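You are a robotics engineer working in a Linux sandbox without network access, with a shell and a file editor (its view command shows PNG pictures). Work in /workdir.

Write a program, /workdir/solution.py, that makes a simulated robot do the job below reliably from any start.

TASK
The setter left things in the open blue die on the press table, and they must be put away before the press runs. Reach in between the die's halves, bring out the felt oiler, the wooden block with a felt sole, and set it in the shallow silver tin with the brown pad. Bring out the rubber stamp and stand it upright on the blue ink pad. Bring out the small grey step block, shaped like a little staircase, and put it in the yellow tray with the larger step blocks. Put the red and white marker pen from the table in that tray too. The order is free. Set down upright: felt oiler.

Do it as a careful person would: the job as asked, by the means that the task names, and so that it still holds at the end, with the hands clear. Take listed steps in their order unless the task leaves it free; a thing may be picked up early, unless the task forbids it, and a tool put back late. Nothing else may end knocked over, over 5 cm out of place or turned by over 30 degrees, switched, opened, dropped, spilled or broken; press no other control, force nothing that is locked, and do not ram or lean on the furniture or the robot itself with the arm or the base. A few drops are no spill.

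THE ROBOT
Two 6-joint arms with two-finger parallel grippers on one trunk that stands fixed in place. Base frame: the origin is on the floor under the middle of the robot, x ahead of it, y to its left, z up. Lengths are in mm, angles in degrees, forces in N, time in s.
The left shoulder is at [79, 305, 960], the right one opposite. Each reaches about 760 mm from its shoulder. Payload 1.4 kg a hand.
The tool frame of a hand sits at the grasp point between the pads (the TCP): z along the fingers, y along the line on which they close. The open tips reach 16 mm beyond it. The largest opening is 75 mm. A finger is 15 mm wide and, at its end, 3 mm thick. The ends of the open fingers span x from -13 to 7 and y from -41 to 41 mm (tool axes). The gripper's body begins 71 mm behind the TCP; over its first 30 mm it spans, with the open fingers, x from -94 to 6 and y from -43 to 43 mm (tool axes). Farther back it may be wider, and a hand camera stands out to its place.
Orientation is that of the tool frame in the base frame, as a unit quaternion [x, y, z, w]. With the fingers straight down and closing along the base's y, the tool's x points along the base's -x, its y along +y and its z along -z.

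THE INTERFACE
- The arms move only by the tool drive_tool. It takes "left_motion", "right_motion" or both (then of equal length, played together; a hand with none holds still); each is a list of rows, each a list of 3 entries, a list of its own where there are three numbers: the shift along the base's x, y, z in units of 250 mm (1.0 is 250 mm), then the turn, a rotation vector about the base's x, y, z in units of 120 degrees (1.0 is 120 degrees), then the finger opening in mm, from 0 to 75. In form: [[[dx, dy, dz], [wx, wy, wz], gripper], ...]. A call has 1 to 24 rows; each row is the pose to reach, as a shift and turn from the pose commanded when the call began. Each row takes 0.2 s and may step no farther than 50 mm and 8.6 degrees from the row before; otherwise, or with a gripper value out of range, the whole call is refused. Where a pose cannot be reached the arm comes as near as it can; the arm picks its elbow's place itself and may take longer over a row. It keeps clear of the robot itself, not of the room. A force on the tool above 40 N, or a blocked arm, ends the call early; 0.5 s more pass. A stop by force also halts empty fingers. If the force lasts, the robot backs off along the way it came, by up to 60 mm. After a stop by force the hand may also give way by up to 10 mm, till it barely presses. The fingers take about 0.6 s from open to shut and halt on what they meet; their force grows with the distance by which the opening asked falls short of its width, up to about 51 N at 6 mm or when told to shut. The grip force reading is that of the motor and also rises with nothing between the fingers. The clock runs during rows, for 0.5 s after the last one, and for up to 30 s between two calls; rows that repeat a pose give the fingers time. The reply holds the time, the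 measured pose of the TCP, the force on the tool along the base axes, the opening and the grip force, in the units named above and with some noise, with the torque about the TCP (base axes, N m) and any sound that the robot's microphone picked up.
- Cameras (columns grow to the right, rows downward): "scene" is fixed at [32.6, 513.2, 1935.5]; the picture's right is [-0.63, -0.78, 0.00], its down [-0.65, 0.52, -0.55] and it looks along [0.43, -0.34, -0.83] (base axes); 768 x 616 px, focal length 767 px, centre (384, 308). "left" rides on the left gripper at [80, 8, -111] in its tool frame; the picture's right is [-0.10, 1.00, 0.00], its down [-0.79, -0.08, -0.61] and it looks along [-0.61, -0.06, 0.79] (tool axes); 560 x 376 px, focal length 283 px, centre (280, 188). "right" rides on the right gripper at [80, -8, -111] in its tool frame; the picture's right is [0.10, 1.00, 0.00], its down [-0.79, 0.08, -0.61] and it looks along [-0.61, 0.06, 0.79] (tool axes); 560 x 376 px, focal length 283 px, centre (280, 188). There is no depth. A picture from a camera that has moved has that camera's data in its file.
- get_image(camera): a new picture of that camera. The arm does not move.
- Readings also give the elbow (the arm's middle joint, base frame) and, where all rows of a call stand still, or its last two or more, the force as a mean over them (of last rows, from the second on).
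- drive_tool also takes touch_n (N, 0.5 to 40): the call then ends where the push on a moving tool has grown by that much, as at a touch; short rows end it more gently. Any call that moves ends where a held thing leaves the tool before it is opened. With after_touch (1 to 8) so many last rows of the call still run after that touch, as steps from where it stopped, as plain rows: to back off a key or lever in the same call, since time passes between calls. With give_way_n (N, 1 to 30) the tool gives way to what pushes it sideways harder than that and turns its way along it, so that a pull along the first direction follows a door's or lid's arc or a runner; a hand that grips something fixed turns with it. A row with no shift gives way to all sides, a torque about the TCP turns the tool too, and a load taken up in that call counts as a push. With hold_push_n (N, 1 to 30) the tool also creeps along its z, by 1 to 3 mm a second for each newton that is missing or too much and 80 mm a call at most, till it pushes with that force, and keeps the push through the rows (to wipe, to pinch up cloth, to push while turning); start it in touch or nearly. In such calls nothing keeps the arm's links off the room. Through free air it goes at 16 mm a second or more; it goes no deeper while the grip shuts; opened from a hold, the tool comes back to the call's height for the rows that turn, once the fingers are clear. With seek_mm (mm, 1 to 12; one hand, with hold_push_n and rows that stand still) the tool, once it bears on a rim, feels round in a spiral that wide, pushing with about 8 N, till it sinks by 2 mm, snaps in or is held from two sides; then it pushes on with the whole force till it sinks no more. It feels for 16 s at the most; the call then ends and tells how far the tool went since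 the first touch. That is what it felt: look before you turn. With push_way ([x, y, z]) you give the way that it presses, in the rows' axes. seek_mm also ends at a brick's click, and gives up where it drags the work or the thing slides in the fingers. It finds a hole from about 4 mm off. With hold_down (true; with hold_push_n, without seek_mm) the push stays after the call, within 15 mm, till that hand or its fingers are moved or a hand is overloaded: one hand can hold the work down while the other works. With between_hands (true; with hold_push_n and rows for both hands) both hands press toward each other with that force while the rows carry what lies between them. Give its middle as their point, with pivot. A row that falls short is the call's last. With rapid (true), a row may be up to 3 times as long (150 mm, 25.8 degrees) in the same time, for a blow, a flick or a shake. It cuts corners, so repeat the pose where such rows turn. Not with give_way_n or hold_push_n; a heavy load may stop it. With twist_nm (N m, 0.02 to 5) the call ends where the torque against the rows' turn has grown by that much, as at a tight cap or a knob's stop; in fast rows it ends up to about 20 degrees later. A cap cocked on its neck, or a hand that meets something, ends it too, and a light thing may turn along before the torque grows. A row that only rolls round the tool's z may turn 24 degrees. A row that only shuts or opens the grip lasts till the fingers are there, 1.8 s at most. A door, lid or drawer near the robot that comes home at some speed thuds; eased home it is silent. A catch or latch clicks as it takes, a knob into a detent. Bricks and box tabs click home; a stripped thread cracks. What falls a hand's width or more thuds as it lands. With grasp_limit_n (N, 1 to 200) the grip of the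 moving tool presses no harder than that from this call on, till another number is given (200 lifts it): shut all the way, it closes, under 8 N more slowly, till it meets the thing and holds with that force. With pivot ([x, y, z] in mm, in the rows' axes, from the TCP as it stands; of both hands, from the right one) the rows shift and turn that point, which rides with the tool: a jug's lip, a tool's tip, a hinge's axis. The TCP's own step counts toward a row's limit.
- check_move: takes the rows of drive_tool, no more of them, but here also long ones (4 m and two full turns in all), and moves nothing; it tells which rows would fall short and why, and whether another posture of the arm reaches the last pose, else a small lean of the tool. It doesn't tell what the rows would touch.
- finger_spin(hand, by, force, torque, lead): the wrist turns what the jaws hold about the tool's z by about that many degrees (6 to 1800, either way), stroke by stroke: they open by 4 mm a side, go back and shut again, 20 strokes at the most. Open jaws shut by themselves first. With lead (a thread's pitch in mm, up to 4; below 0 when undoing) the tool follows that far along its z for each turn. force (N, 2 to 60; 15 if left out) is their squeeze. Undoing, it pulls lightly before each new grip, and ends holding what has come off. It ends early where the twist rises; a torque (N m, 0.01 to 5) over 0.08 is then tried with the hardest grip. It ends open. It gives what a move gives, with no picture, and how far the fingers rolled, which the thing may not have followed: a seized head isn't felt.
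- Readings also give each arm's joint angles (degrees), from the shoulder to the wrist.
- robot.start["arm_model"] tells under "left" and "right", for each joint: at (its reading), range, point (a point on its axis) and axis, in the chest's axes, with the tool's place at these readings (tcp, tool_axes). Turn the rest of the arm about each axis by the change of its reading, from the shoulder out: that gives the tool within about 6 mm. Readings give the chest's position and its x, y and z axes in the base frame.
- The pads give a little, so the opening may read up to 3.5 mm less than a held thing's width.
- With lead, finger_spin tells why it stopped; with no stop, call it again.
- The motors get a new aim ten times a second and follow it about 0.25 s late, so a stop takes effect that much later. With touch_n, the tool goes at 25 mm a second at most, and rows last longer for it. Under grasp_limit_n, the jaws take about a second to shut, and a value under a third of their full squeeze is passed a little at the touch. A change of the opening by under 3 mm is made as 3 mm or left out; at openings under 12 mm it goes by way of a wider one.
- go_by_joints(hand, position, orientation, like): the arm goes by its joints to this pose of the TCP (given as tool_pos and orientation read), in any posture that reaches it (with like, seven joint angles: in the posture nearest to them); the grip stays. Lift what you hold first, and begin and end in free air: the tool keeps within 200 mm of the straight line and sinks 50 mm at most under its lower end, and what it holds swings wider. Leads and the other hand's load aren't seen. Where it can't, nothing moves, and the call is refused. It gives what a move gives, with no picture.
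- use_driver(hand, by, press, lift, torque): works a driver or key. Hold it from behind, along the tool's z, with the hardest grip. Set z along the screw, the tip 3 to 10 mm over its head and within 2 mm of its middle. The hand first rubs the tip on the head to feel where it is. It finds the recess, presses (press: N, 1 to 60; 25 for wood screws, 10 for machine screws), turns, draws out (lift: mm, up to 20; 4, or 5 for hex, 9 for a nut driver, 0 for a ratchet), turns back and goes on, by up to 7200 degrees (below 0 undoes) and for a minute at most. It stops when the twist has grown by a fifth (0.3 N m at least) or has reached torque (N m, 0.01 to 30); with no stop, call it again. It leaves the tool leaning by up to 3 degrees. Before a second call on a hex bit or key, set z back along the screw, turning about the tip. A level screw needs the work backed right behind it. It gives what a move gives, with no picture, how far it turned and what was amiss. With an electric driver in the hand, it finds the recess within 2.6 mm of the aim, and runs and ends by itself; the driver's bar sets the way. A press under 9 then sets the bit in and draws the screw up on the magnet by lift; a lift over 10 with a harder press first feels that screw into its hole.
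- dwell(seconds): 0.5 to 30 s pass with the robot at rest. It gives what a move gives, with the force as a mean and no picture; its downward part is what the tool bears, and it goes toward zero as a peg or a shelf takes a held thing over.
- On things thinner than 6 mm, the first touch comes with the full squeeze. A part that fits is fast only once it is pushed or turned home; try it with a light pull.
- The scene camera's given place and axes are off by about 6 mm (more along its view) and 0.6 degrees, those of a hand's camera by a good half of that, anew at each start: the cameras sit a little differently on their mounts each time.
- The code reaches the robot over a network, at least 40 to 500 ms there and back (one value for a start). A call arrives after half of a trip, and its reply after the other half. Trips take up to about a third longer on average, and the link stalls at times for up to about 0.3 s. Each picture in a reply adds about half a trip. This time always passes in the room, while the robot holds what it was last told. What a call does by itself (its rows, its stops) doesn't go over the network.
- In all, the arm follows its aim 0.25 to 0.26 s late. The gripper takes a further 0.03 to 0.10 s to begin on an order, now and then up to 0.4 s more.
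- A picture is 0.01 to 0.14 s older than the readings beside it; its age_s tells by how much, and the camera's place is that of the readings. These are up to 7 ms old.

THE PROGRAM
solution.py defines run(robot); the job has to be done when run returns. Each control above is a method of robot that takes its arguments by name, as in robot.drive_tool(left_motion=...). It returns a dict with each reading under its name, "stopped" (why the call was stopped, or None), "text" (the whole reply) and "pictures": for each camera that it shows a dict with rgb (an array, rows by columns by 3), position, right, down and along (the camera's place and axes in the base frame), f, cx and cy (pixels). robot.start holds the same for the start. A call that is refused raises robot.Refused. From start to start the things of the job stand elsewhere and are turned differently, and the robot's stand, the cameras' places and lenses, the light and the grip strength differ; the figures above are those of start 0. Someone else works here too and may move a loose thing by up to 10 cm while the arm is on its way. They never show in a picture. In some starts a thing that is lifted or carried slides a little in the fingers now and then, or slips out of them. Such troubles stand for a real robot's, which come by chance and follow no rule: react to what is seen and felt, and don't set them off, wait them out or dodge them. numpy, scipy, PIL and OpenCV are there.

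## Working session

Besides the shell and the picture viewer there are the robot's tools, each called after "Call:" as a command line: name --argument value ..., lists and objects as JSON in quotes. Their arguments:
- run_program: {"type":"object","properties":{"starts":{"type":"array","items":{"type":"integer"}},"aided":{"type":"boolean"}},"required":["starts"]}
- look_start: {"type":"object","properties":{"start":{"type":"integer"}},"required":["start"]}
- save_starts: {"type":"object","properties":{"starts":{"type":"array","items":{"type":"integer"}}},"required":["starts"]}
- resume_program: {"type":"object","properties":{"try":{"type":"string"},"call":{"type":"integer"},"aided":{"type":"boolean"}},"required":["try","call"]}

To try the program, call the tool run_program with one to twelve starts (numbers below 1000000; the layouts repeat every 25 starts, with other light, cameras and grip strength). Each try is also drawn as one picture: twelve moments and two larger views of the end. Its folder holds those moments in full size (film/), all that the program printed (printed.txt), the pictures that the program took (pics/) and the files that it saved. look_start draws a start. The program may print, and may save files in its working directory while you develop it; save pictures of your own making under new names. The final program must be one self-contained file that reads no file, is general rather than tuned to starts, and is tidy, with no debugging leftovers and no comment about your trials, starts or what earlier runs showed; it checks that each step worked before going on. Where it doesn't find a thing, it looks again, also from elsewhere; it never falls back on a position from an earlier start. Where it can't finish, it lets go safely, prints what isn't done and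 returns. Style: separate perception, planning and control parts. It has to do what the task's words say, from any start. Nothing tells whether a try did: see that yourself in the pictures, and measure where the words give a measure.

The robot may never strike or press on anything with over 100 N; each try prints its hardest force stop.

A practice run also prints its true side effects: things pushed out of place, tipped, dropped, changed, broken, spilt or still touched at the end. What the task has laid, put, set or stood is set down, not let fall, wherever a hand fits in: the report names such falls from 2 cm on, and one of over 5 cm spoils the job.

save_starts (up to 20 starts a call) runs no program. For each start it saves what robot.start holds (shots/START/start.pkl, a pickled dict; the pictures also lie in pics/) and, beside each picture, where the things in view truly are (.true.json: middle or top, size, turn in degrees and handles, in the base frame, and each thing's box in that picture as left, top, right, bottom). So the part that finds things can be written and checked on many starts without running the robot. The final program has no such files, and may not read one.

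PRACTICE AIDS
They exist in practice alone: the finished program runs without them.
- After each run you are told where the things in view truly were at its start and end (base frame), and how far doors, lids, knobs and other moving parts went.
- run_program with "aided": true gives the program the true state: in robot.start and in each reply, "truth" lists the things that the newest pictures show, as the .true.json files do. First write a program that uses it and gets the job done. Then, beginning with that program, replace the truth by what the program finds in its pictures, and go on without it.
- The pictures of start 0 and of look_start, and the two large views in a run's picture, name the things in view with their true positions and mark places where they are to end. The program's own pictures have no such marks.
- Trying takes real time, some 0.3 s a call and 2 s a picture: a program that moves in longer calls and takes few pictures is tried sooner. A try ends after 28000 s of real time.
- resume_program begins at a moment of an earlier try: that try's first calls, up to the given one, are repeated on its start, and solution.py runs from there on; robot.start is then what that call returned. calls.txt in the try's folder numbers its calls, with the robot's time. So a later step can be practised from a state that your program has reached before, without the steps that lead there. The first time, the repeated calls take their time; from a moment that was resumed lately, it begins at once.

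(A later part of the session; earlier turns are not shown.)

View /workdir/runs/026_start314/film.png

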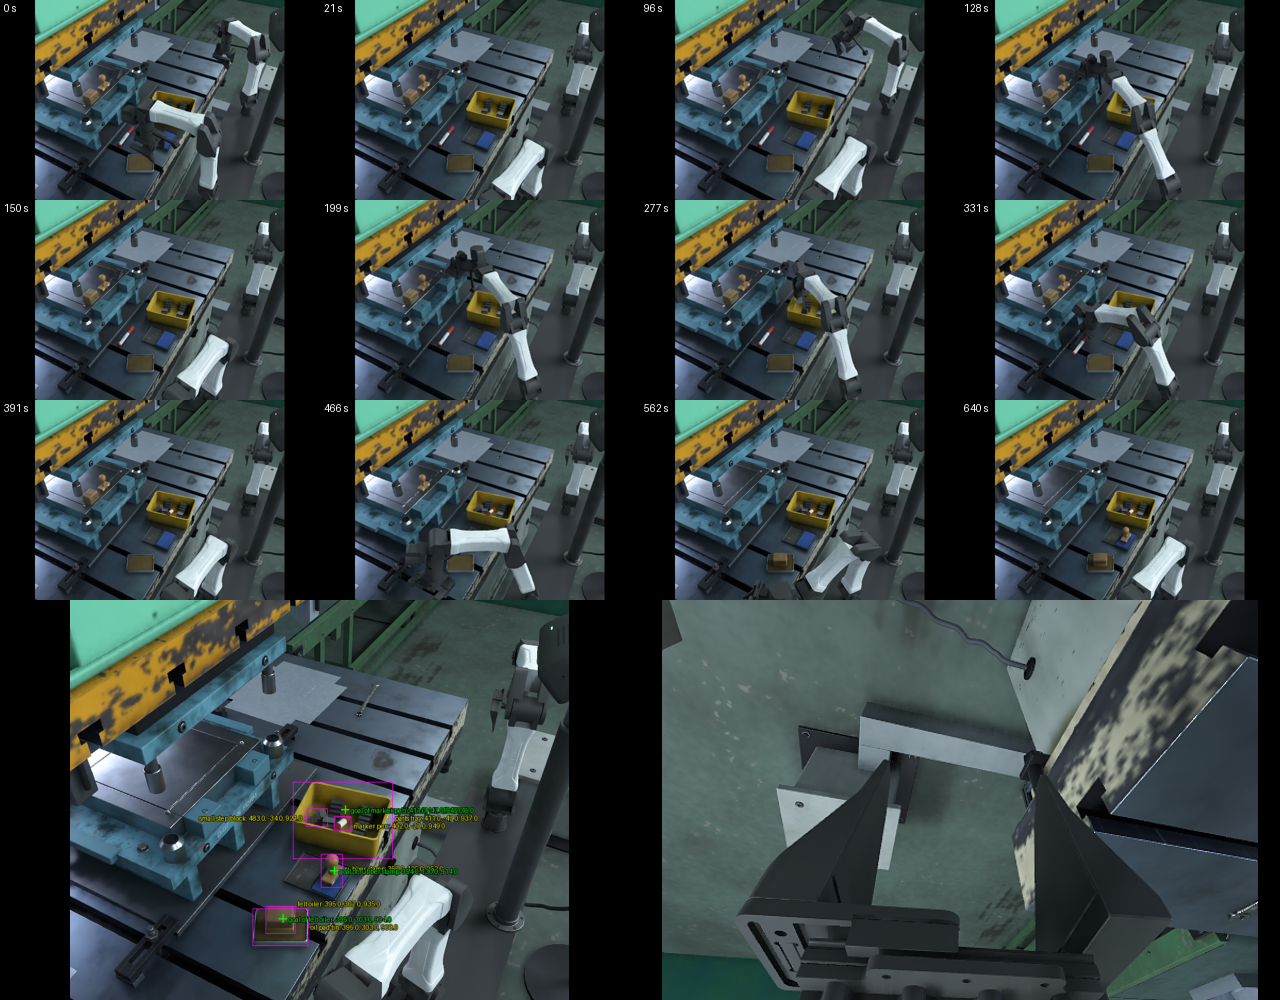

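```bash
cd /workdir/runs; cat 026_start314/printed.txt; ls 026_start314 026_start314/film; cut -c1-170 026_start314/calls.txt | sed -n 1,130p
```

```text
Setback: the small step block slipped out of the fingers.
All four things are put away.
026_start314:
calls.txt
film
film.png
pics
printed.txt
solution.py

026_start314/film:
00_0s.png
01_21s.png
02_96s.png
03_128s.png
04_150s.png
05_199s.png
06_277s.png
07_331s.png
08_391s.png
09_466s.png
10_562s.png
11_640s.png
1 1.6 s dwell
2 1.7 s get_image
3 7.3 s drive_tool
4 8.8 s dwell
5 8.9 s get_image
6 14.4 s drive_tool
7 16.0 s dwell
8 16.1 s get_image
9 16.6 s get_image
10 20.5 s get_image
11 48.5 s drive_tool
12 52.7 s drive_tool
13 52.8 s get_image
14 72.2 s drive_tool
15 76.4 s drive_tool
16 80.7 s drive_tool
17 84.9 s drive_tool
18 85.0 s get_image
19 96.3 s drive_tool
20 100.4 s drive_tool
21 105.4 s drive_tool
22 110.2 s drive_tool
23 110.3 s get_image
24 110.5 s get_image
25 113.5 s drive_tool
26 113.6 s get_image
27 116.2 s drive_tool
28 118.0 s drive_tool
29 119.4 s drive_tool
30 120.8 s drive_tool
31 122.2 s drive_tool
32 123.6 s drive_tool
33 125.0 s drive_tool
34 126.8 s drive_tool
35 128.4 s drive_tool
36 130.4 s drive_tool
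37 132.0 s dwell
38 133.4 s drive_tool
39 135.0 s drive_tool
40 139.6 s drive_tool
41 143.8 s drive_tool
42 148.0 s drive_tool
43 148.0 s get_image
44 149.9 s get_image
45 155.2 s drive_tool
46 159.6 s drive_tool
47 159.7 s get_image
48 178.4 s drive_tool
49 178.4 s get_image
50 181.5 s drive_tool
51 181.6 s get_image
52 184.4 s drive_tool
53 186.2 s drive_tool
54 187.6 s drive_tool
55 189.2 s drive_tool
56 191.0 s drive_tool
57 192.6 s drive_tool
58 194.1 s drive_tool
59 195.7 s drive_tool
60 197.3 s drive_tool
61 199.3 s drive_tool
62 208.9 s drive_tool
63 213.1 s drive_tool
64 214.9 s drive_tool
65 215.0 s get_image
66 237.4 s drive_tool
67 237.5 s get_image
68 248.9 s drive_tool
69 249.0 s get_image
70 262.7 s drive_tool
71 262.8 s get_image
72 272.2 s drive_tool
73 273.6 s drive_tool
74 275.4 s drive_tool
75 276.8 s drive_tool
76 279.9 s drive_tool
77 281.2 s drive_tool
78 282.4 s drive_tool
79 283.8 s drive_tool
80 286.4 s drive_tool
81 287.8 s drive_tool
82 287.9 s get_image
83 293.8 s drive_tool
84 298.3 s drive_tool
85 298.4 s get_image
86 308.9 s drive_tool
87 314.1 s drive_tool
88 314.1 s get_image
89 317.6 s drive_tool
90 317.7 s get_image
91 317.9 s get_image
92 320.8 s drive_tool
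93 322.1 s drive_tool
94 323.9 s drive_tool
95 325.7 s drive_tool
96 327.1 s drive_tool
97 329.3 s drive_tool
98 331.1 s drive_tool
99 332.6 s drive_tool
100 334.2 s drive_tool
101 336.4 s drive_tool
102 343.7 s drive_tool
103 347.1 s drive_tool
104 348.5 s drive_tool
105 348.6 s get_image
106 348.8 s get_image
107 361.2 s drive_tool
108 363.0 s drive_tool
109 364.4 s drive_tool
110 365.8 s drive_tool
111 368.9 s drive_tool
112 370.8 s drive_tool
113 372.2 s drive_tool
114 373.4 s drive_tool
115 374.8 s drive_tool
116 377.5 s drive_tool
117 378.9 s drive_tool
118 379.0 s get_image
119 379.2 s get_image
120 385.8 s drive_tool
121 391.0 s drive_tool
122 391.0 s get_image
123 398.7 s drive_tool
124 402.7 s drive_tool
125 402.8 s get_image
126 403.0 s get_image
127 406.2 s drive_tool
128 406.2 s get_image
129 408.8 s drive_tool
130 410.1 s drive_tool
```

View /workdir/runs/026_start312/film.png

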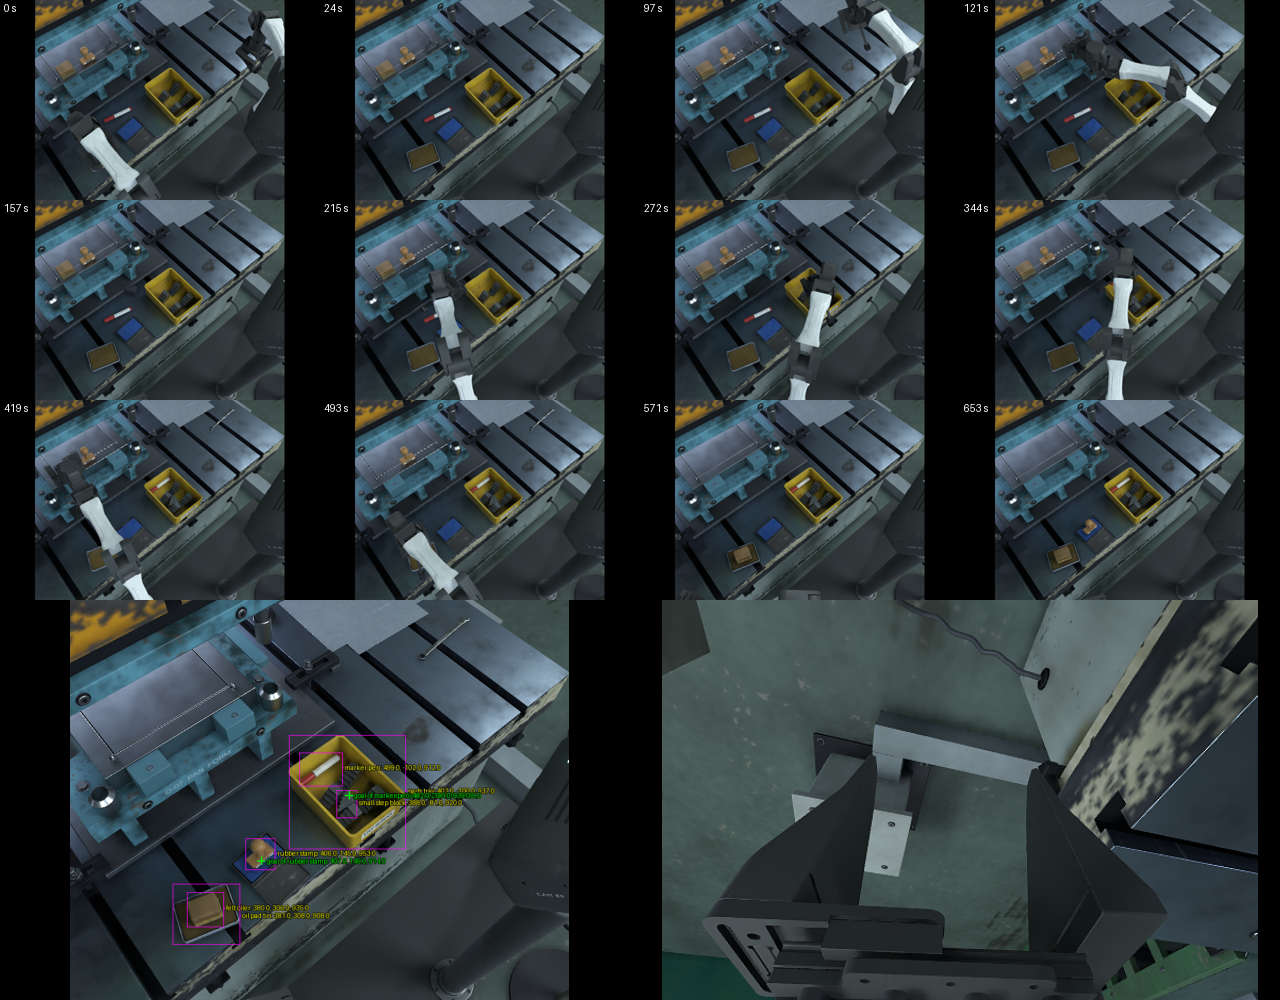

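View /workdir/runs/026_start310/film.png

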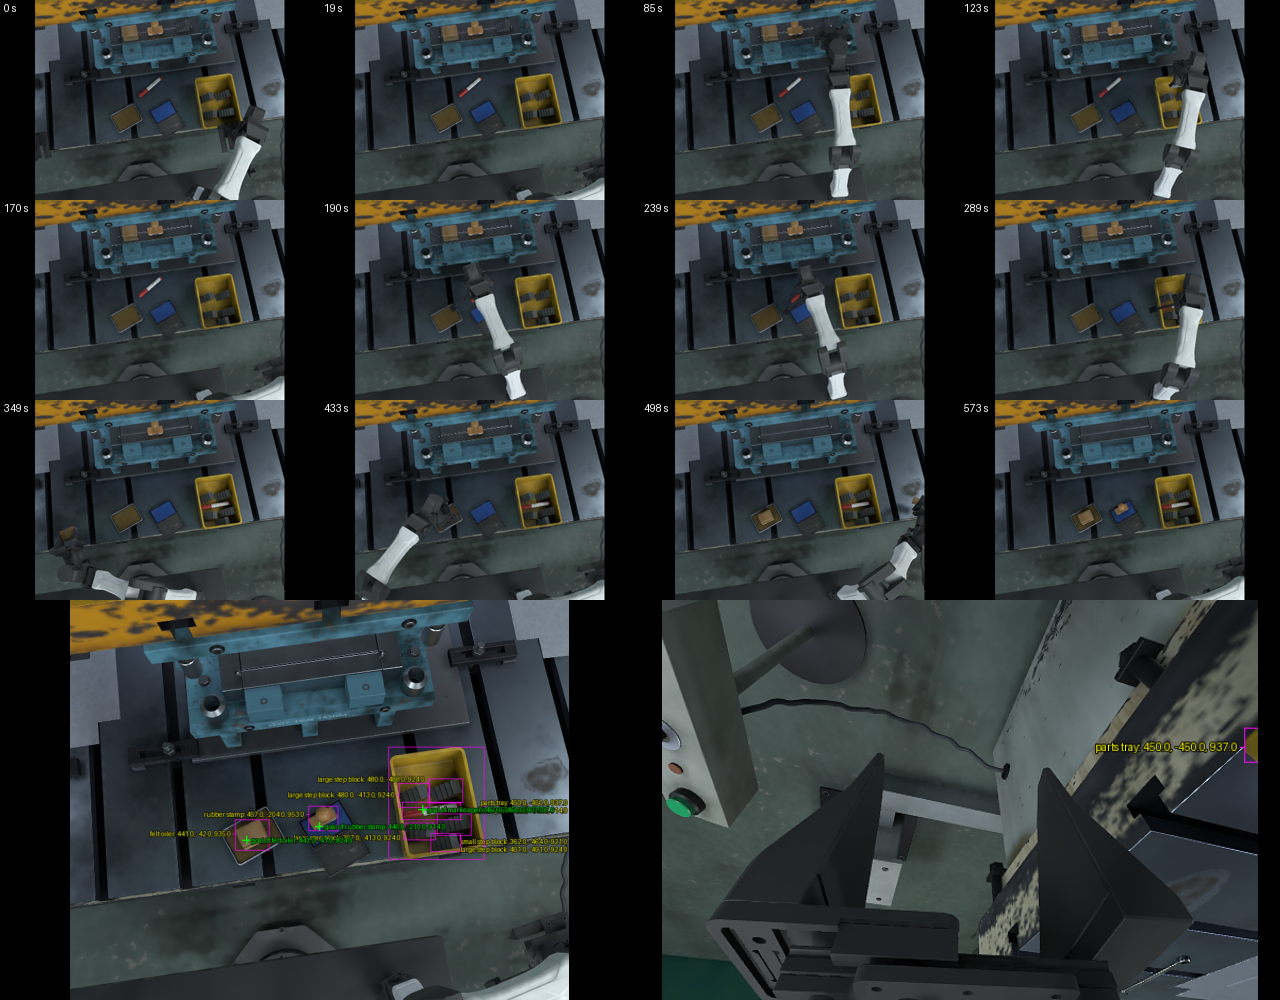

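Call:
run_program --starts '[316,317,318,319,320,321,322,323]' --aided false

```text
start 316: the program ran to its end; ended at 585 s after 200 calls; force stops 0; side effects: none; picture: runs/027_start316/film.png
truly, at the start (base frame, mm): felt oiler middle [687.0, 230.0, 1133.0], turned -90.0 degrees; oil tin top [382.0, 304.0, 904.0], turned -95.0 degrees; rubber stamp middle [690.0, 130.0, 1149.0], turned -90.0 degrees; ink pad top [385.0, 158.0, 914.0], turned 151.0 degrees; small step block middle [690.0, 20.0, 1127.0], turned -90.0 degrees; parts tray middle [400.0, -100.0, 937.0], turned -90.0 degrees; marker pen middle [515.0, 149.0, 909.0], turned -118.0 degrees; oil pad tin middle [382.0, 304.0, 908.0], turned -95.0 degrees; ink pad middle [368.0, 126.0, 908.0], turned 151.0 degrees; clamp nut middle [612.0, 472.0, 946.0], turned -90.0 degrees; front die strap middle [612.0, 490.0, 928.0], turned -90.0 degrees; large step block middle [430.0, -138.0, 924.0], turned -83.0 degrees; large step block middle [350.0, -63.0, 924.0], turned -95.0 degrees; large step block middle [430.0, -63.0, 924.0], turned -81.0 degrees; front heel block middle [612.0, 555.0, 909.0], turned -90.0 degrees
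truly, at the end (base frame, mm): felt oiler middle [383.0, 302.0, 935.0], turned -96.0 degrees; oil tin top [382.0, 304.0, 904.0], turned -95.0 degrees; rubber stamp middle [383.0, 160.0, 953.0], turned 154.0 degrees; ink pad top [385.0, 158.0, 914.0], turned 151.0 degrees; small step block middle [392.0, -78.0, 920.0], turned -100.0 degrees; parts tray middle [400.0, -100.0, 937.0], turned -90.0 degrees; marker pen middle [485.0, -100.0, 913.0], turned 90.0 degrees; oil pad tin middle [382.0, 304.0, 908.0], turned -95.0 degrees
truly, parts that move: die lifter pad slides from 0 (shut) to 52 (open) mm: -0 at the start, -0 to -0 on the way, -0 at the end
Setback: the small step block lies otherwise than was planned for.
All four things are put away.

start 317: the program ran to its end; ended at 606 s after 207 calls; force stops 0; side effects: none; picture: runs/027_start317/film.png
truly, at the start (base frame, mm): felt oiler middle [687.0, 280.0, 1133.0], turned -90.0 degrees; oil tin top [390.0, 350.0, 904.0], turned -90.0 degrees; rubber stamp middle [690.0, 180.0, 1149.0], turned -90.0 degrees; ink pad top [401.0, 170.0, 914.0], turned 103.0 degrees; small step block middle [690.0, 70.0, 1127.0], turned -90.0 degrees; parts tray middle [400.0, -50.0, 937.0], turned -90.0 degrees; marker pen middle [534.0, 241.0, 909.0], turned -127.0 degrees; oil pad tin middle [390.0, 350.0, 908.0], turned -90.0 degrees; ink pad middle [366.0, 162.0, 908.0], turned 103.0 degrees; large step block middle [350.0, -13.0, 924.0], turned -95.0 degrees; large step block middle [430.0, -13.0, 924.0], turned -81.0 degrees; clamp nut middle [612.0, 522.0, 946.0], turned -90.0 degrees; large step block middle [350.0, -88.0, 924.0], turned -91.0 degrees; front die strap middle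 [612.0, 540.0, 928.0], turned -90.0 degrees; large step block middle [430.0, -88.0, 924.0], turned -83.0 degrees; spanner middle [620.0, -630.0, 904.0], turned -82.0 degrees
truly, at the end (base frame, mm): felt oiler middle [394.0, 349.0, 935.0], turned -90.0 degrees; oil tin top [390.0, 350.0, 904.0], turned -90.0 degrees; rubber stamp middle [408.0, 165.0, 953.0], turned -79.0 degrees; ink pad top [401.0, 170.0, 914.0], turned 103.0 degrees; small step block middle [393.0, -34.0, 920.0], turned -91.0 degrees; parts tray middle [400.0, -50.0, 937.0], turned -90.0 degrees; marker pen middle [490.0, -51.0, 914.0], turned 91.0 degrees; oil pad tin middle [390.0, 350.0, 908.0], turned -90.0 degrees
truly, parts that move: die lifter pad slides from 0 (shut) to 52 (open) mm: -0 at the start, -0 to -0 on the way, -0 at the end
Setback: there is no free way for the left arm.
All four things are put away.

start 318: the program ran to its end; ended at 543 s after 200 calls; force stops 0; side effects: none; picture: runs/027_start318/film.png
truly, at the start (base frame, mm): felt oiler middle [687.0, 180.0, 1133.0], turned -90.0 degrees; oil tin top [404.0, 218.0, 904.0], turned -94.0 degrees; rubber stamp middle [690.0, 80.0, 1149.0], turned -90.0 degrees; ink pad top [354.0, 80.0, 914.0], turned -90.0 degrees; small step block middle [690.0, -30.0, 1127.0], turned -90.0 degrees; parts tray middle [400.0, -150.0, 937.0], turned -90.0 degrees; marker pen middle [512.0, 107.0, 909.0], turned -113.0 degrees; oil pad tin middle [404.0, 218.0, 908.0], turned -94.0 degrees; ink pad middle [390.0, 80.0, 908.0], turned -90.0 degrees; clamp nut middle [612.0, 422.0, 946.0], turned -90.0 degrees; large step block middle [430.0, -188.0, 924.0], turned -83.0 degrees; front die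 strap middle [612.0, 440.0, 928.0], turned -90.0 degrees; large step block middle [350.0, -113.0, 924.0], turned -95.0 degrees; front heel block middle [612.0, 505.0, 909.0], turned -90.0 degrees; large step block middle [430.0, -113.0, 924.0], turned -81.0 degrees
truly, at the end (base frame, mm): felt oiler middle [403.0, 218.0, 935.0], turned -95.0 degrees; oil tin top [404.0, 218.0, 904.0], turned -94.0 degrees; rubber stamp middle [358.0, 75.0, 953.0], turned -91.0 degrees; ink pad top [354.0, 80.0, 914.0], turned -90.0 degrees; small step block middle [394.0, -127.0, 920.0], turned -106.0 degrees; parts tray middle [400.0, -150.0, 937.0], turned -90.0 degrees; marker pen middle [467.0, -157.0, 913.0], turned -90.0 degrees; large step block middle [350.0, -187.0, 924.0], turned -91.0 degrees
truly, parts that move: die lifter pad slides from 0 (shut) to 52 (open) mm: -0 at the start, -0 to -0 on the way, -0 at the end
All four things are put away.

start 319: the program ran to its end; ended at 571 s after 205 calls; force stops 0; side effects: none; picture: runs/027_start319/film.png
truly, at the start (base frame, mm): felt oiler middle [687.0, 230.0, 1133.0], turned -90.0 degrees; oil tin top [379.0, 298.0, 904.0], turned 109.0 degrees; rubber stamp middle [690.0, 130.0, 1149.0], turned -90.0 degrees; ink pad top [407.0, 103.0, 914.0], turned 58.0 degrees; small step block middle [690.0, 20.0, 1127.0], turned -90.0 degrees; parts tray middle [400.0, -100.0, 937.0], turned -90.0 degrees; marker pen middle [523.0, 160.0, 909.0], turned 87.0 degrees; oil pad tin middle [379.0, 298.0, 908.0], turned 109.0 degrees; ink pad middle [376.0, 122.0, 908.0], turned 58.0 degrees; clamp nut middle [612.0, 472.0, 946.0], turned -90.0 degrees; large step block middle [350.0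, -138.0, 924.0], turned -91.0 degrees; front die strap middle [612.0, 490.0, 928.0], turned -90.0 degrees; large step block middle [350.0, -63.0, 924.0], turned -95.0 degrees; large step block middle [430.0, -138.0, 924.0], turned -83.0 degrees; large step block middle [430.0, -63.0, 924.0], turned -81.0 degrees; front heel block middle [612.0, 555.0, 909.0], turned -90.0 degrees
truly, at the end (base frame, mm): felt oiler middle [381.0, 297.0, 935.0], turned -71.0 degrees; rubber stamp middle [412.0, 101.0, 953.0], turned -121.0 degrees; ink pad top [407.0, 103.0, 914.0], turned 58.0 degrees; small step block middle [394.0, -77.0, 920.0], turned -79.0 degrees; parts tray middle [400.0, -100.0, 937.0], turned -90.0 degrees; marker pen middle [488.0, -101.0, 912.0], turned 87.0 degrees; oil pad tin middle [379.0, 298.0, 908.0], turned 109.0 degrees
truly, parts that move: die lifter pad slides from 0 (shut) to 52 (open) mm: -0 at the start, -0 to -0 on the way, -0 at the end
All four things are put away.

start 320: the program ran to its end; ended at 488 s after 205 calls; force stops 0; side effects: none; picture: runs/027_start320/film.png
truly, at the start (base frame, mm): felt oiler middle [737.0, 380.0, 1133.0], turned -90.0 degrees; oil tin top [440.0, 450.0, 904.0], turned -90.0 degrees; rubber stamp middle [740.0, 280.0, 1149.0], turned -90.0 degrees; ink pad top [398.0, 276.0, 914.0], turned -103.0 degrees; small step block middle [740.0, 170.0, 1127.0], turned -90.0 degrees; parts tray middle [450.0, 50.0, 937.0], turned -90.0 degrees; marker pen middle [568.0, 408.0, 909.0], turned -88.0 degrees; ink pad middle [433.0, 268.0, 908.0], turned -103.0 degrees; large step block middle [400.0, 87.0, 924.0], turned -95.0 degrees; oil pad tin middle [440.0, 450.0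, 908.0], turned -90.0 degrees; large step block middle [480.0, 87.0, 924.0], turned -81.0 degrees; large step block middle [400.0, 12.0, 924.0], turned -91.0 degrees; large step block middle [480.0, 12.0, 924.0], turned -83.0 degrees; spanner middle [670.0, -530.0, 904.0], turned -82.0 degrees
truly, at the end (base frame, mm): felt oiler middle [446.0, 449.0, 935.0], turned -90.0 degrees; oil tin top [440.0, 450.0, 904.0], turned -90.0 degrees; rubber stamp middle [409.0, 275.0, 953.0], turned -104.0 degrees; ink pad top [398.0, 276.0, 914.0], turned -103.0 degrees; small step block middle [390.0, 103.0, 943.0], turned 179.0 degrees; parts tray middle [450.0, 50.0, 937.0], turned -90.0 degrees; marker pen middle [449.0, 49.0, 914.0], turned 91.0 degrees; oil pad tin middle [440.0, 450.0, 908.0], turned -90.0 degrees; ink pad middle [433.0, 268.0, 908.0], turned -103.0 degrees
truly, parts that move: die lifter pad slides from 0 (shut) to 52 (open) mm: -0 at the start, -0 to -0 on the way, -0 at the end
All four things are put away.

start 321: the program ran to its end; ended at 959 s after 263 calls; force stops 0; side effects: none; picture: runs/027_start321/film.png
truly, at the start (base frame, mm): felt oiler middle [687.0, 30.0, 1133.0], turned -90.0 degrees; oil tin top [390.0, 100.0, 904.0], turned -90.0 degrees; rubber stamp middle [690.0, -70.0, 1149.0], turned -90.0 degrees; ink pad top [376.0, -74.0, 914.0], turned -138.0 degrees; small step block middle [690.0, -180.0, 1127.0], turned -90.0 degrees; parts tray middle [400.0, -300.0, 937.0], turned -90.0 degrees; marker pen middle [535.0, -3.0, 909.0], turned 85.0 degrees; large step block middle [350.0, -338.0, 924.0], turned -91.0 degrees; large step block middle [350.0, -263.0, 924.0], turned -95.0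 degrees; oil pad tin middle [390.0, 100.0, 908.0], turned -90.0 degrees; large step block middle [430.0, -338.0, 924.0], turned -83.0 degrees; large step block middle [430.0, -263.0, 924.0], turned -81.0 degrees; clamp nut middle [612.0, 272.0, 946.0], turned -90.0 degrees; front die strap middle [612.0, 290.0, 928.0], turned -90.0 degrees; front heel block middle [612.0, 355.0, 909.0], turned -90.0 degrees; strap clamp middle [610.0, 550.0, 910.0], turned -86.0 degrees
truly, at the end (base frame, mm): felt oiler middle [390.0, 96.0, 935.0], turned -90.0 degrees; oil tin top [390.0, 99.0, 904.0], turned -90.0 degrees; rubber stamp middle [378.0, -70.0, 953.0], turned 36.0 degrees; ink pad top [376.0, -74.0, 914.0], turned -138.0 degrees; small step block middle [394.0, -239.0, 928.0], turned 179.0 degrees; parts tray middle [400.0, -300.0, 937.0], turned -90.0 degrees; marker pen middle [485.0, -296.0, 913.0], turned 89.0 degrees; large step block middle [350.0, -337.0, 924.0], turned -91.0 degrees; large step block middle [349.0, -264.0, 924.0], turned -95.0 degrees; large step block middle [430.0, -337.0, 924.0], turned -83.0 degrees; large step block middle [432.0, -262.0, 924.0], turned -89.0 degrees
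truly, parts that move: die lifter pad slides from 0 (shut) to 52 (open) mm: -0 at the start, -0 to -0 on the way, -0 at the end
Setback: no grip brings the small step block to the yellow tray.
Setback: the small step block lies otherwise than was planned for.
Setback: the right arm does not get to its aim.
All four things are put away.

start 322: the program ran to its end; ended at 533 s after 199 calls; force stops 0; side effects: none; picture: runs/027_start322/film.png
truly, at the start (base frame, mm): felt oiler middle [687.0, 30.0, 1133.0], turned -90.0 degrees; oil tin top [372.0, 104.0, 904.0], turned -77.0 degrees; rubber stamp middle [690.0, -70.0, 1149.0], turned -90.0 degrees; ink pad top [396.0, -88.0, 914.0], turned 82.0 degrees; small step block middle [690.0, -180.0, 1127.0], turned -90.0 degrees; parts tray middle [405.0, -327.0, 937.0], turned -100.0 degrees; marker pen middle [540.0, 62.0, 909.0], turned -74.0 degrees; large step block middle [349.0, -355.0, 924.0], turned -101.0 degrees; large step block middle [428.0, -369.0, 924.0], turned -93.0 degrees; large step block middle [362.0, -282.0, 924.0], turned -105.0 degrees; oil pad tin middle [372.0, 104.0, 908.0], turned -77.0 degrees; large step block middle [441.0, -295.0, 924.0], turned -91.0 degrees; clamp nut middle [612.0, 272.0, 946.0], turned -90.0 degrees; front die strap middle [612.0, 290.0, 928.0], turned -90.0 degrees; front heel block middle [612.0, 355.0, 909.0], turned -90.0 degrees; strap clamp middle [610.0, 550.0, 910.0], turned -86.0 degrees
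truly, at the end (base frame, mm): felt oiler middle [371.0, 102.0, 935.0], turned 102.0 degrees; oil tin top [372.0, 104.0, 904.0], turned -77.0 degrees; rubber stamp middle [397.0, -84.0, 953.0], turned -96.0 degrees; ink pad top [396.0, -88.0, 914.0], turned 82.0 degrees; small step block middle [400.0, -301.0, 920.0], turned -102.0 degrees; parts tray middle [405.0, -327.0, 937.0], turned -100.0 degrees; marker pen middle [487.0, -342.0, 913.0], turned -100.0 degrees; large step block middle [349.0, -355.0, 924.0], turned -101.0 degrees; large step block middle [362.0, -282.0, 924.0], turned -105.0 degrees; large step block middle [428.0, -369.0, 924.0], turned -93.0 degrees; large step block middle [441.0, -295.0, 924.0], turned -93.0 degrees
truly, parts that move: die lifter pad slides from 0 (shut) to 52 (open) mm: -0 at the start, -0 to -0 on the way, -0 at the end
All four things are put away.

start 323: the program ran to its end; ended at 521 s after 214 calls; force stops 0; side effects: none; picture: runs/027_start323/film.png
truly, at the start (base frame, mm): felt oiler middle [737.0, 380.0, 1133.0], turned -90.0 degrees; rubber stamp middle [740.0, 280.0, 1149.0], turned -90.0 degrees; ink pad top [393.0, 251.0, 914.0], turned -39.0 degrees; small step block middle [740.0, 170.0, 1127.0], turned -90.0 degrees; parts tray middle [450.0, 50.0, 937.0], turned -90.0 degrees; marker pen middle [584.0, 338.0, 909.0], turned -106.0 degrees; ink pad middle [416.0, 279.0, 908.0], turned -39.0 degrees; oil pad tin middle [440.0, 450.0, 908.0], turned -90.0 degrees; large step block middle [400.0, 87.0, 924.0], turned -95.0 degrees; large step block middle [400.0, 12.0, 924.0], turned -91.0 degrees; large step block middle [480.0, 87.0, 924.0], turned -81.0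 degrees; large step block middle [480.0, 12.0, 924.0], turned -83.0 degrees; spanner middle [670.0, -530.0, 904.0], turned -82.0 degrees; clamp nut middle [662.0, 622.0, 946.0], turned -90.0 degrees
truly, at the end (base frame, mm): felt oiler middle [439.0, 450.0, 935.0], turned -91.0 degrees; oil tin top [440.0, 450.0, 904.0], turned -90.0 degrees; rubber stamp middle [396.0, 250.0, 953.0], turned -48.0 degrees; ink pad top [393.0, 251.0, 914.0], turned -39.0 degrees; small step block middle [439.0, 83.0, 920.0], turned -76.0 degrees; parts tray middle [450.0, 50.0, 937.0], turned -90.0 degrees; marker pen middle [531.0, 47.0, 912.0], turned 91.0 degrees; oil pad tin middle [440.0, 450.0, 908.0], turned -90.0 degrees; ink pad middle [416.0, 279.0, 908.0], turned -39.0 degrees
truly, parts that move: die lifter pad slides from 0 (shut) to 52 (open) mm: -0 at the start, -0 to -0 on the way, -0 at the end
Setback: the fingers missed the marker pen.
All four things are put away.
```

View /workdir/runs/027_start321/film.png

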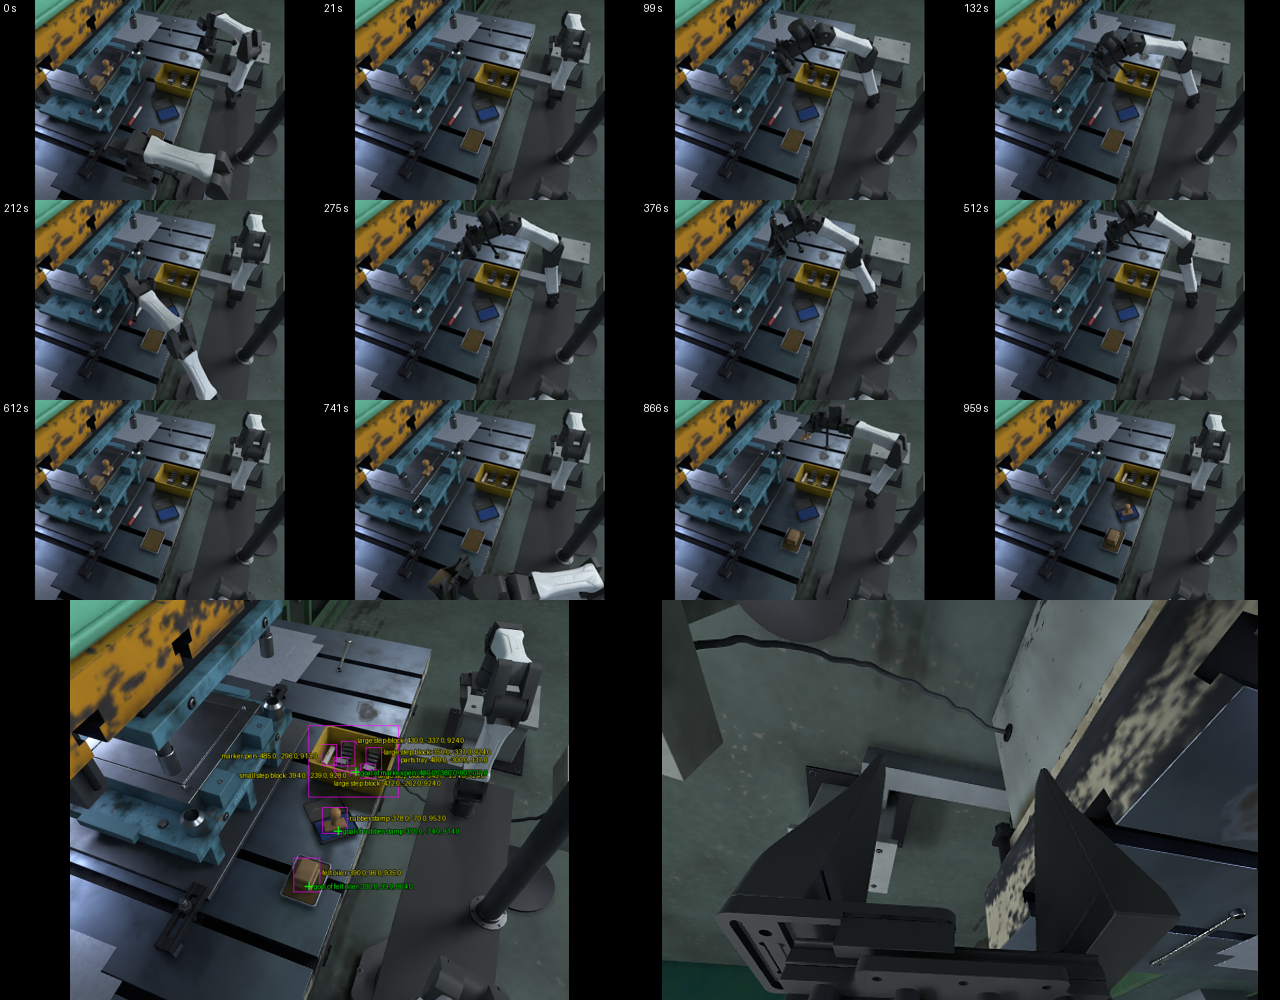

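View /workdir/runs/027_start320/film.png

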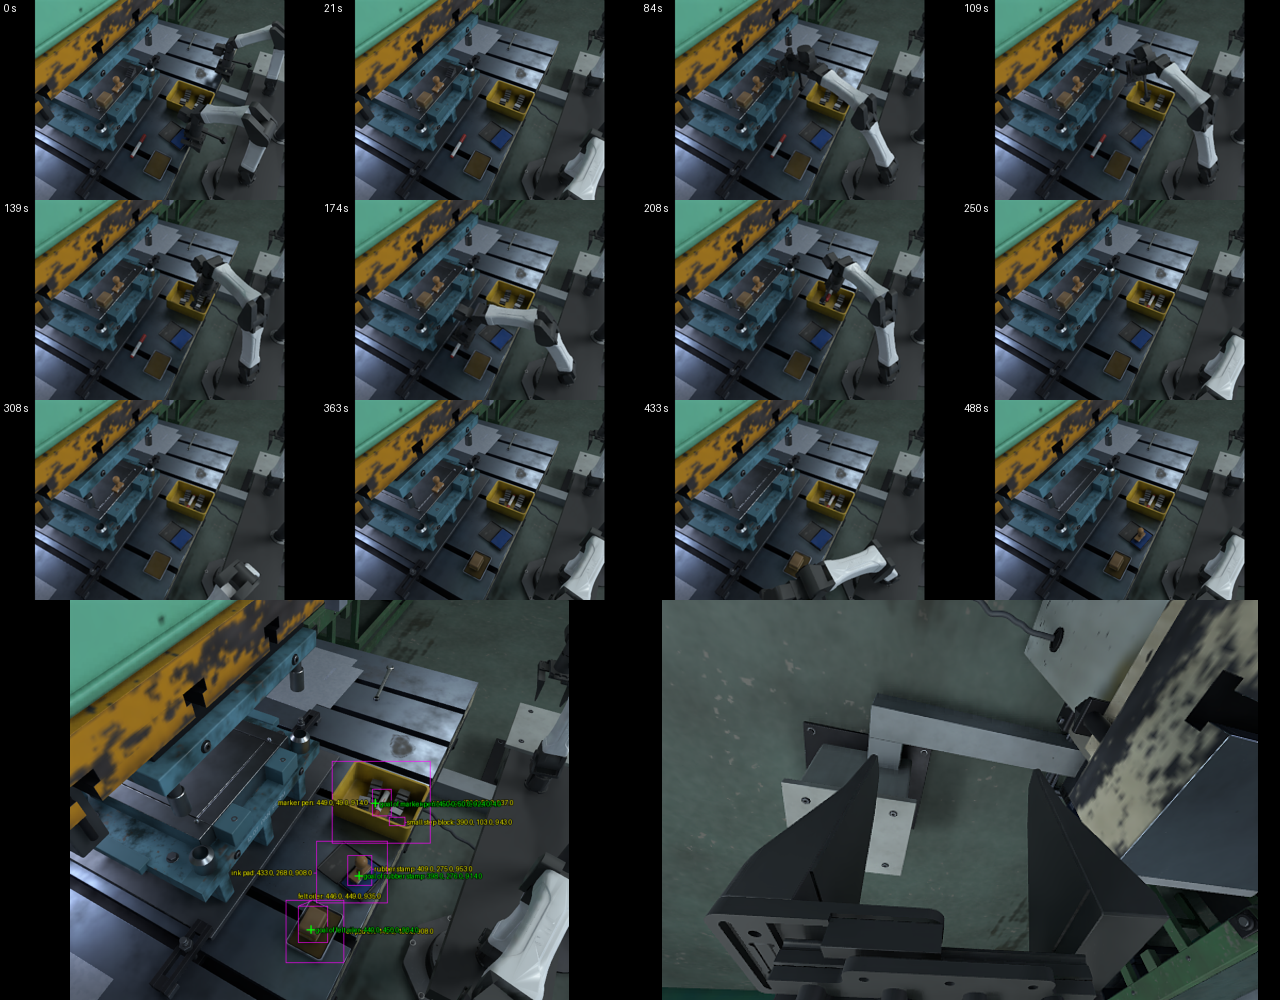

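```bash
cd /workdir/runs; ls 027_start321/pics | grep png | tr '\n' ' '; echo; ls 027_start323/pics | grep png | tr '\n' ' '; echo; ls 026_start315/pics | grep png | tr '\n' ' '; echo; ls 026_start310/pics | grep png | tr '\n' ' '
```

```text
000_left.png 000_right.png 000_scene.png 002_left.png 006_right.png 010_right.png 011_scene.png 012_scene.png 016_right.png 019_right.png 021_right.png 024_right.png 027_right.png 031_scene.png 032_scene.png 036_right.png 039_right.png 042_right.png 044_right.png 051_left.png 056_right.png 059_right.png 062_right.png 065_right.png 068_right.png 071_scene.png 072_scene.png 075_right.png 078_right.png 081_right.png 084_right.png 086_right.png 089_right.png 094_left.png 100_right.png 103_right.png 106_right.png 109_right.png 112_right.png 135_right.png 145_right.png 147_scene.png 150_right.png 152_right.png 164_right.png 180_right.png 183_scene.png 186_left.png 188_left.png 200_left.png 201_scene.png 211_left.png 213_left.png 224_left.png 235_left.png 238_scene.png 241_right.png 243_right.png 258_right.png 259_scene.png 268_right.png 280_right.png 291_right.png 292_right.png 295_scene.png 
000_left.png 000_right.png 000_scene.png 003_left.png 008_right.png 012_right.png 013_scene.png 014_scene.png 018_left.png 021_left.png 023_left.png 044_left.png 061_left.png 065_scene.png 069_left.png 071_left.png 087_left.png 090_left.png 092_left.png 113_left.png 123_left.png 127_scene.png 130_left.png 133_left.png 146_left.png 147_scene.png 163_left.png 165_left.png 176_left.png 186_left.png 188_scene.png 191_left.png 193_left.png 207_left.png 208_scene.png 223_left.png 233_left.png 244_left.png 246_scene.png 
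000_left.png 000_right.png 000_scene.png 002_left.png 006_right.png 009_scene.png 010_scene.png 014_right.png 017_right.png 019_right.png 040_right.png 045_right.png 059_right.png 063_scene.png 067_right.png 069_right.png 070_right.png 090_right.png 093_right.png 095_right.png 108_right.png 119_right.png 123_scene.png 126_left.png 129_left.png 146_left.png 147_scene.png 158_left.png 160_left.png 170_left.png 179_left.png 183_scene.png 186_left.png 188_left.png 189_left.png 201_left.png 202_scene.png 212_left.png 214_left.png 225_left.png 237_left.png 240_scene.png 
000_left.png 000_right.png 000_scene.png 002_left.png 006_right.png 009_scene.png 010_scene.png 014_right.png 017_right.png 019_right.png 038_right.png 041_right.png 043_right.png 046_right.png 057_right.png 060_scene.png 064_right.png 066_right.png 083_right.png 086_right.png 088_right.png 105_right.png 118_right.png 120_scene.png 123_right.png 126_right.png 142_right.png 143_scene.png 161_left.png 163_left.png 174_left.png 187_left.png 190_scene.png 193_right.png 195_right.png 206_right.png 207_scene.png 221_right.png 224_right.png 233_right.png 244_right.png 247_scene.png 
```

```bash
cd /workdir && cat > dev/sheet.py <<'E'
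import sys,cv2,numpy as np,glob
def sheet(files,cols,out,scale=1.0):
    ims=[]
    for f in files:
        im=cv2.resize(cv2.imread(f),(int(560*scale),int(376*scale)),interpolation=cv2.INTER_AREA)
        cv2.putText(im,f.split('/')[-3][-3:]+' '+f.split('/')[-1],(4,16),0,0.5,(0,255,255),1); ims.append(im)
    while len(ims)%cols: ims.append(0*ims[0])
    cv2.imwrite(out,np.vstack([np.hstack(ims[i:i+cols]) for i in range(0,len(ims),cols)]))
if __name__=='__main__':
    fs=[]
    for a in sys.argv[4:]:
        run,ns=a.split(':')
        fs+=[glob.glob(f'/workdir/runs/*_start{run}/pics/{int(n):03d}_*.png')[0] for n in ns.split(',')]
    sheet(fs,int(sys.argv[2]),sys.argv[1],float(sys.argv[3]))
E
python dev/sheet.py dev/a.png 3 1.0 321:16,19,21,24,27,36,39,42,44,103,106,109
python dev/sheet.py dev/b.png 3 0.9 323:69,71,87 315:67,70,90 310:64,66,83
```

```text
(no output)
```

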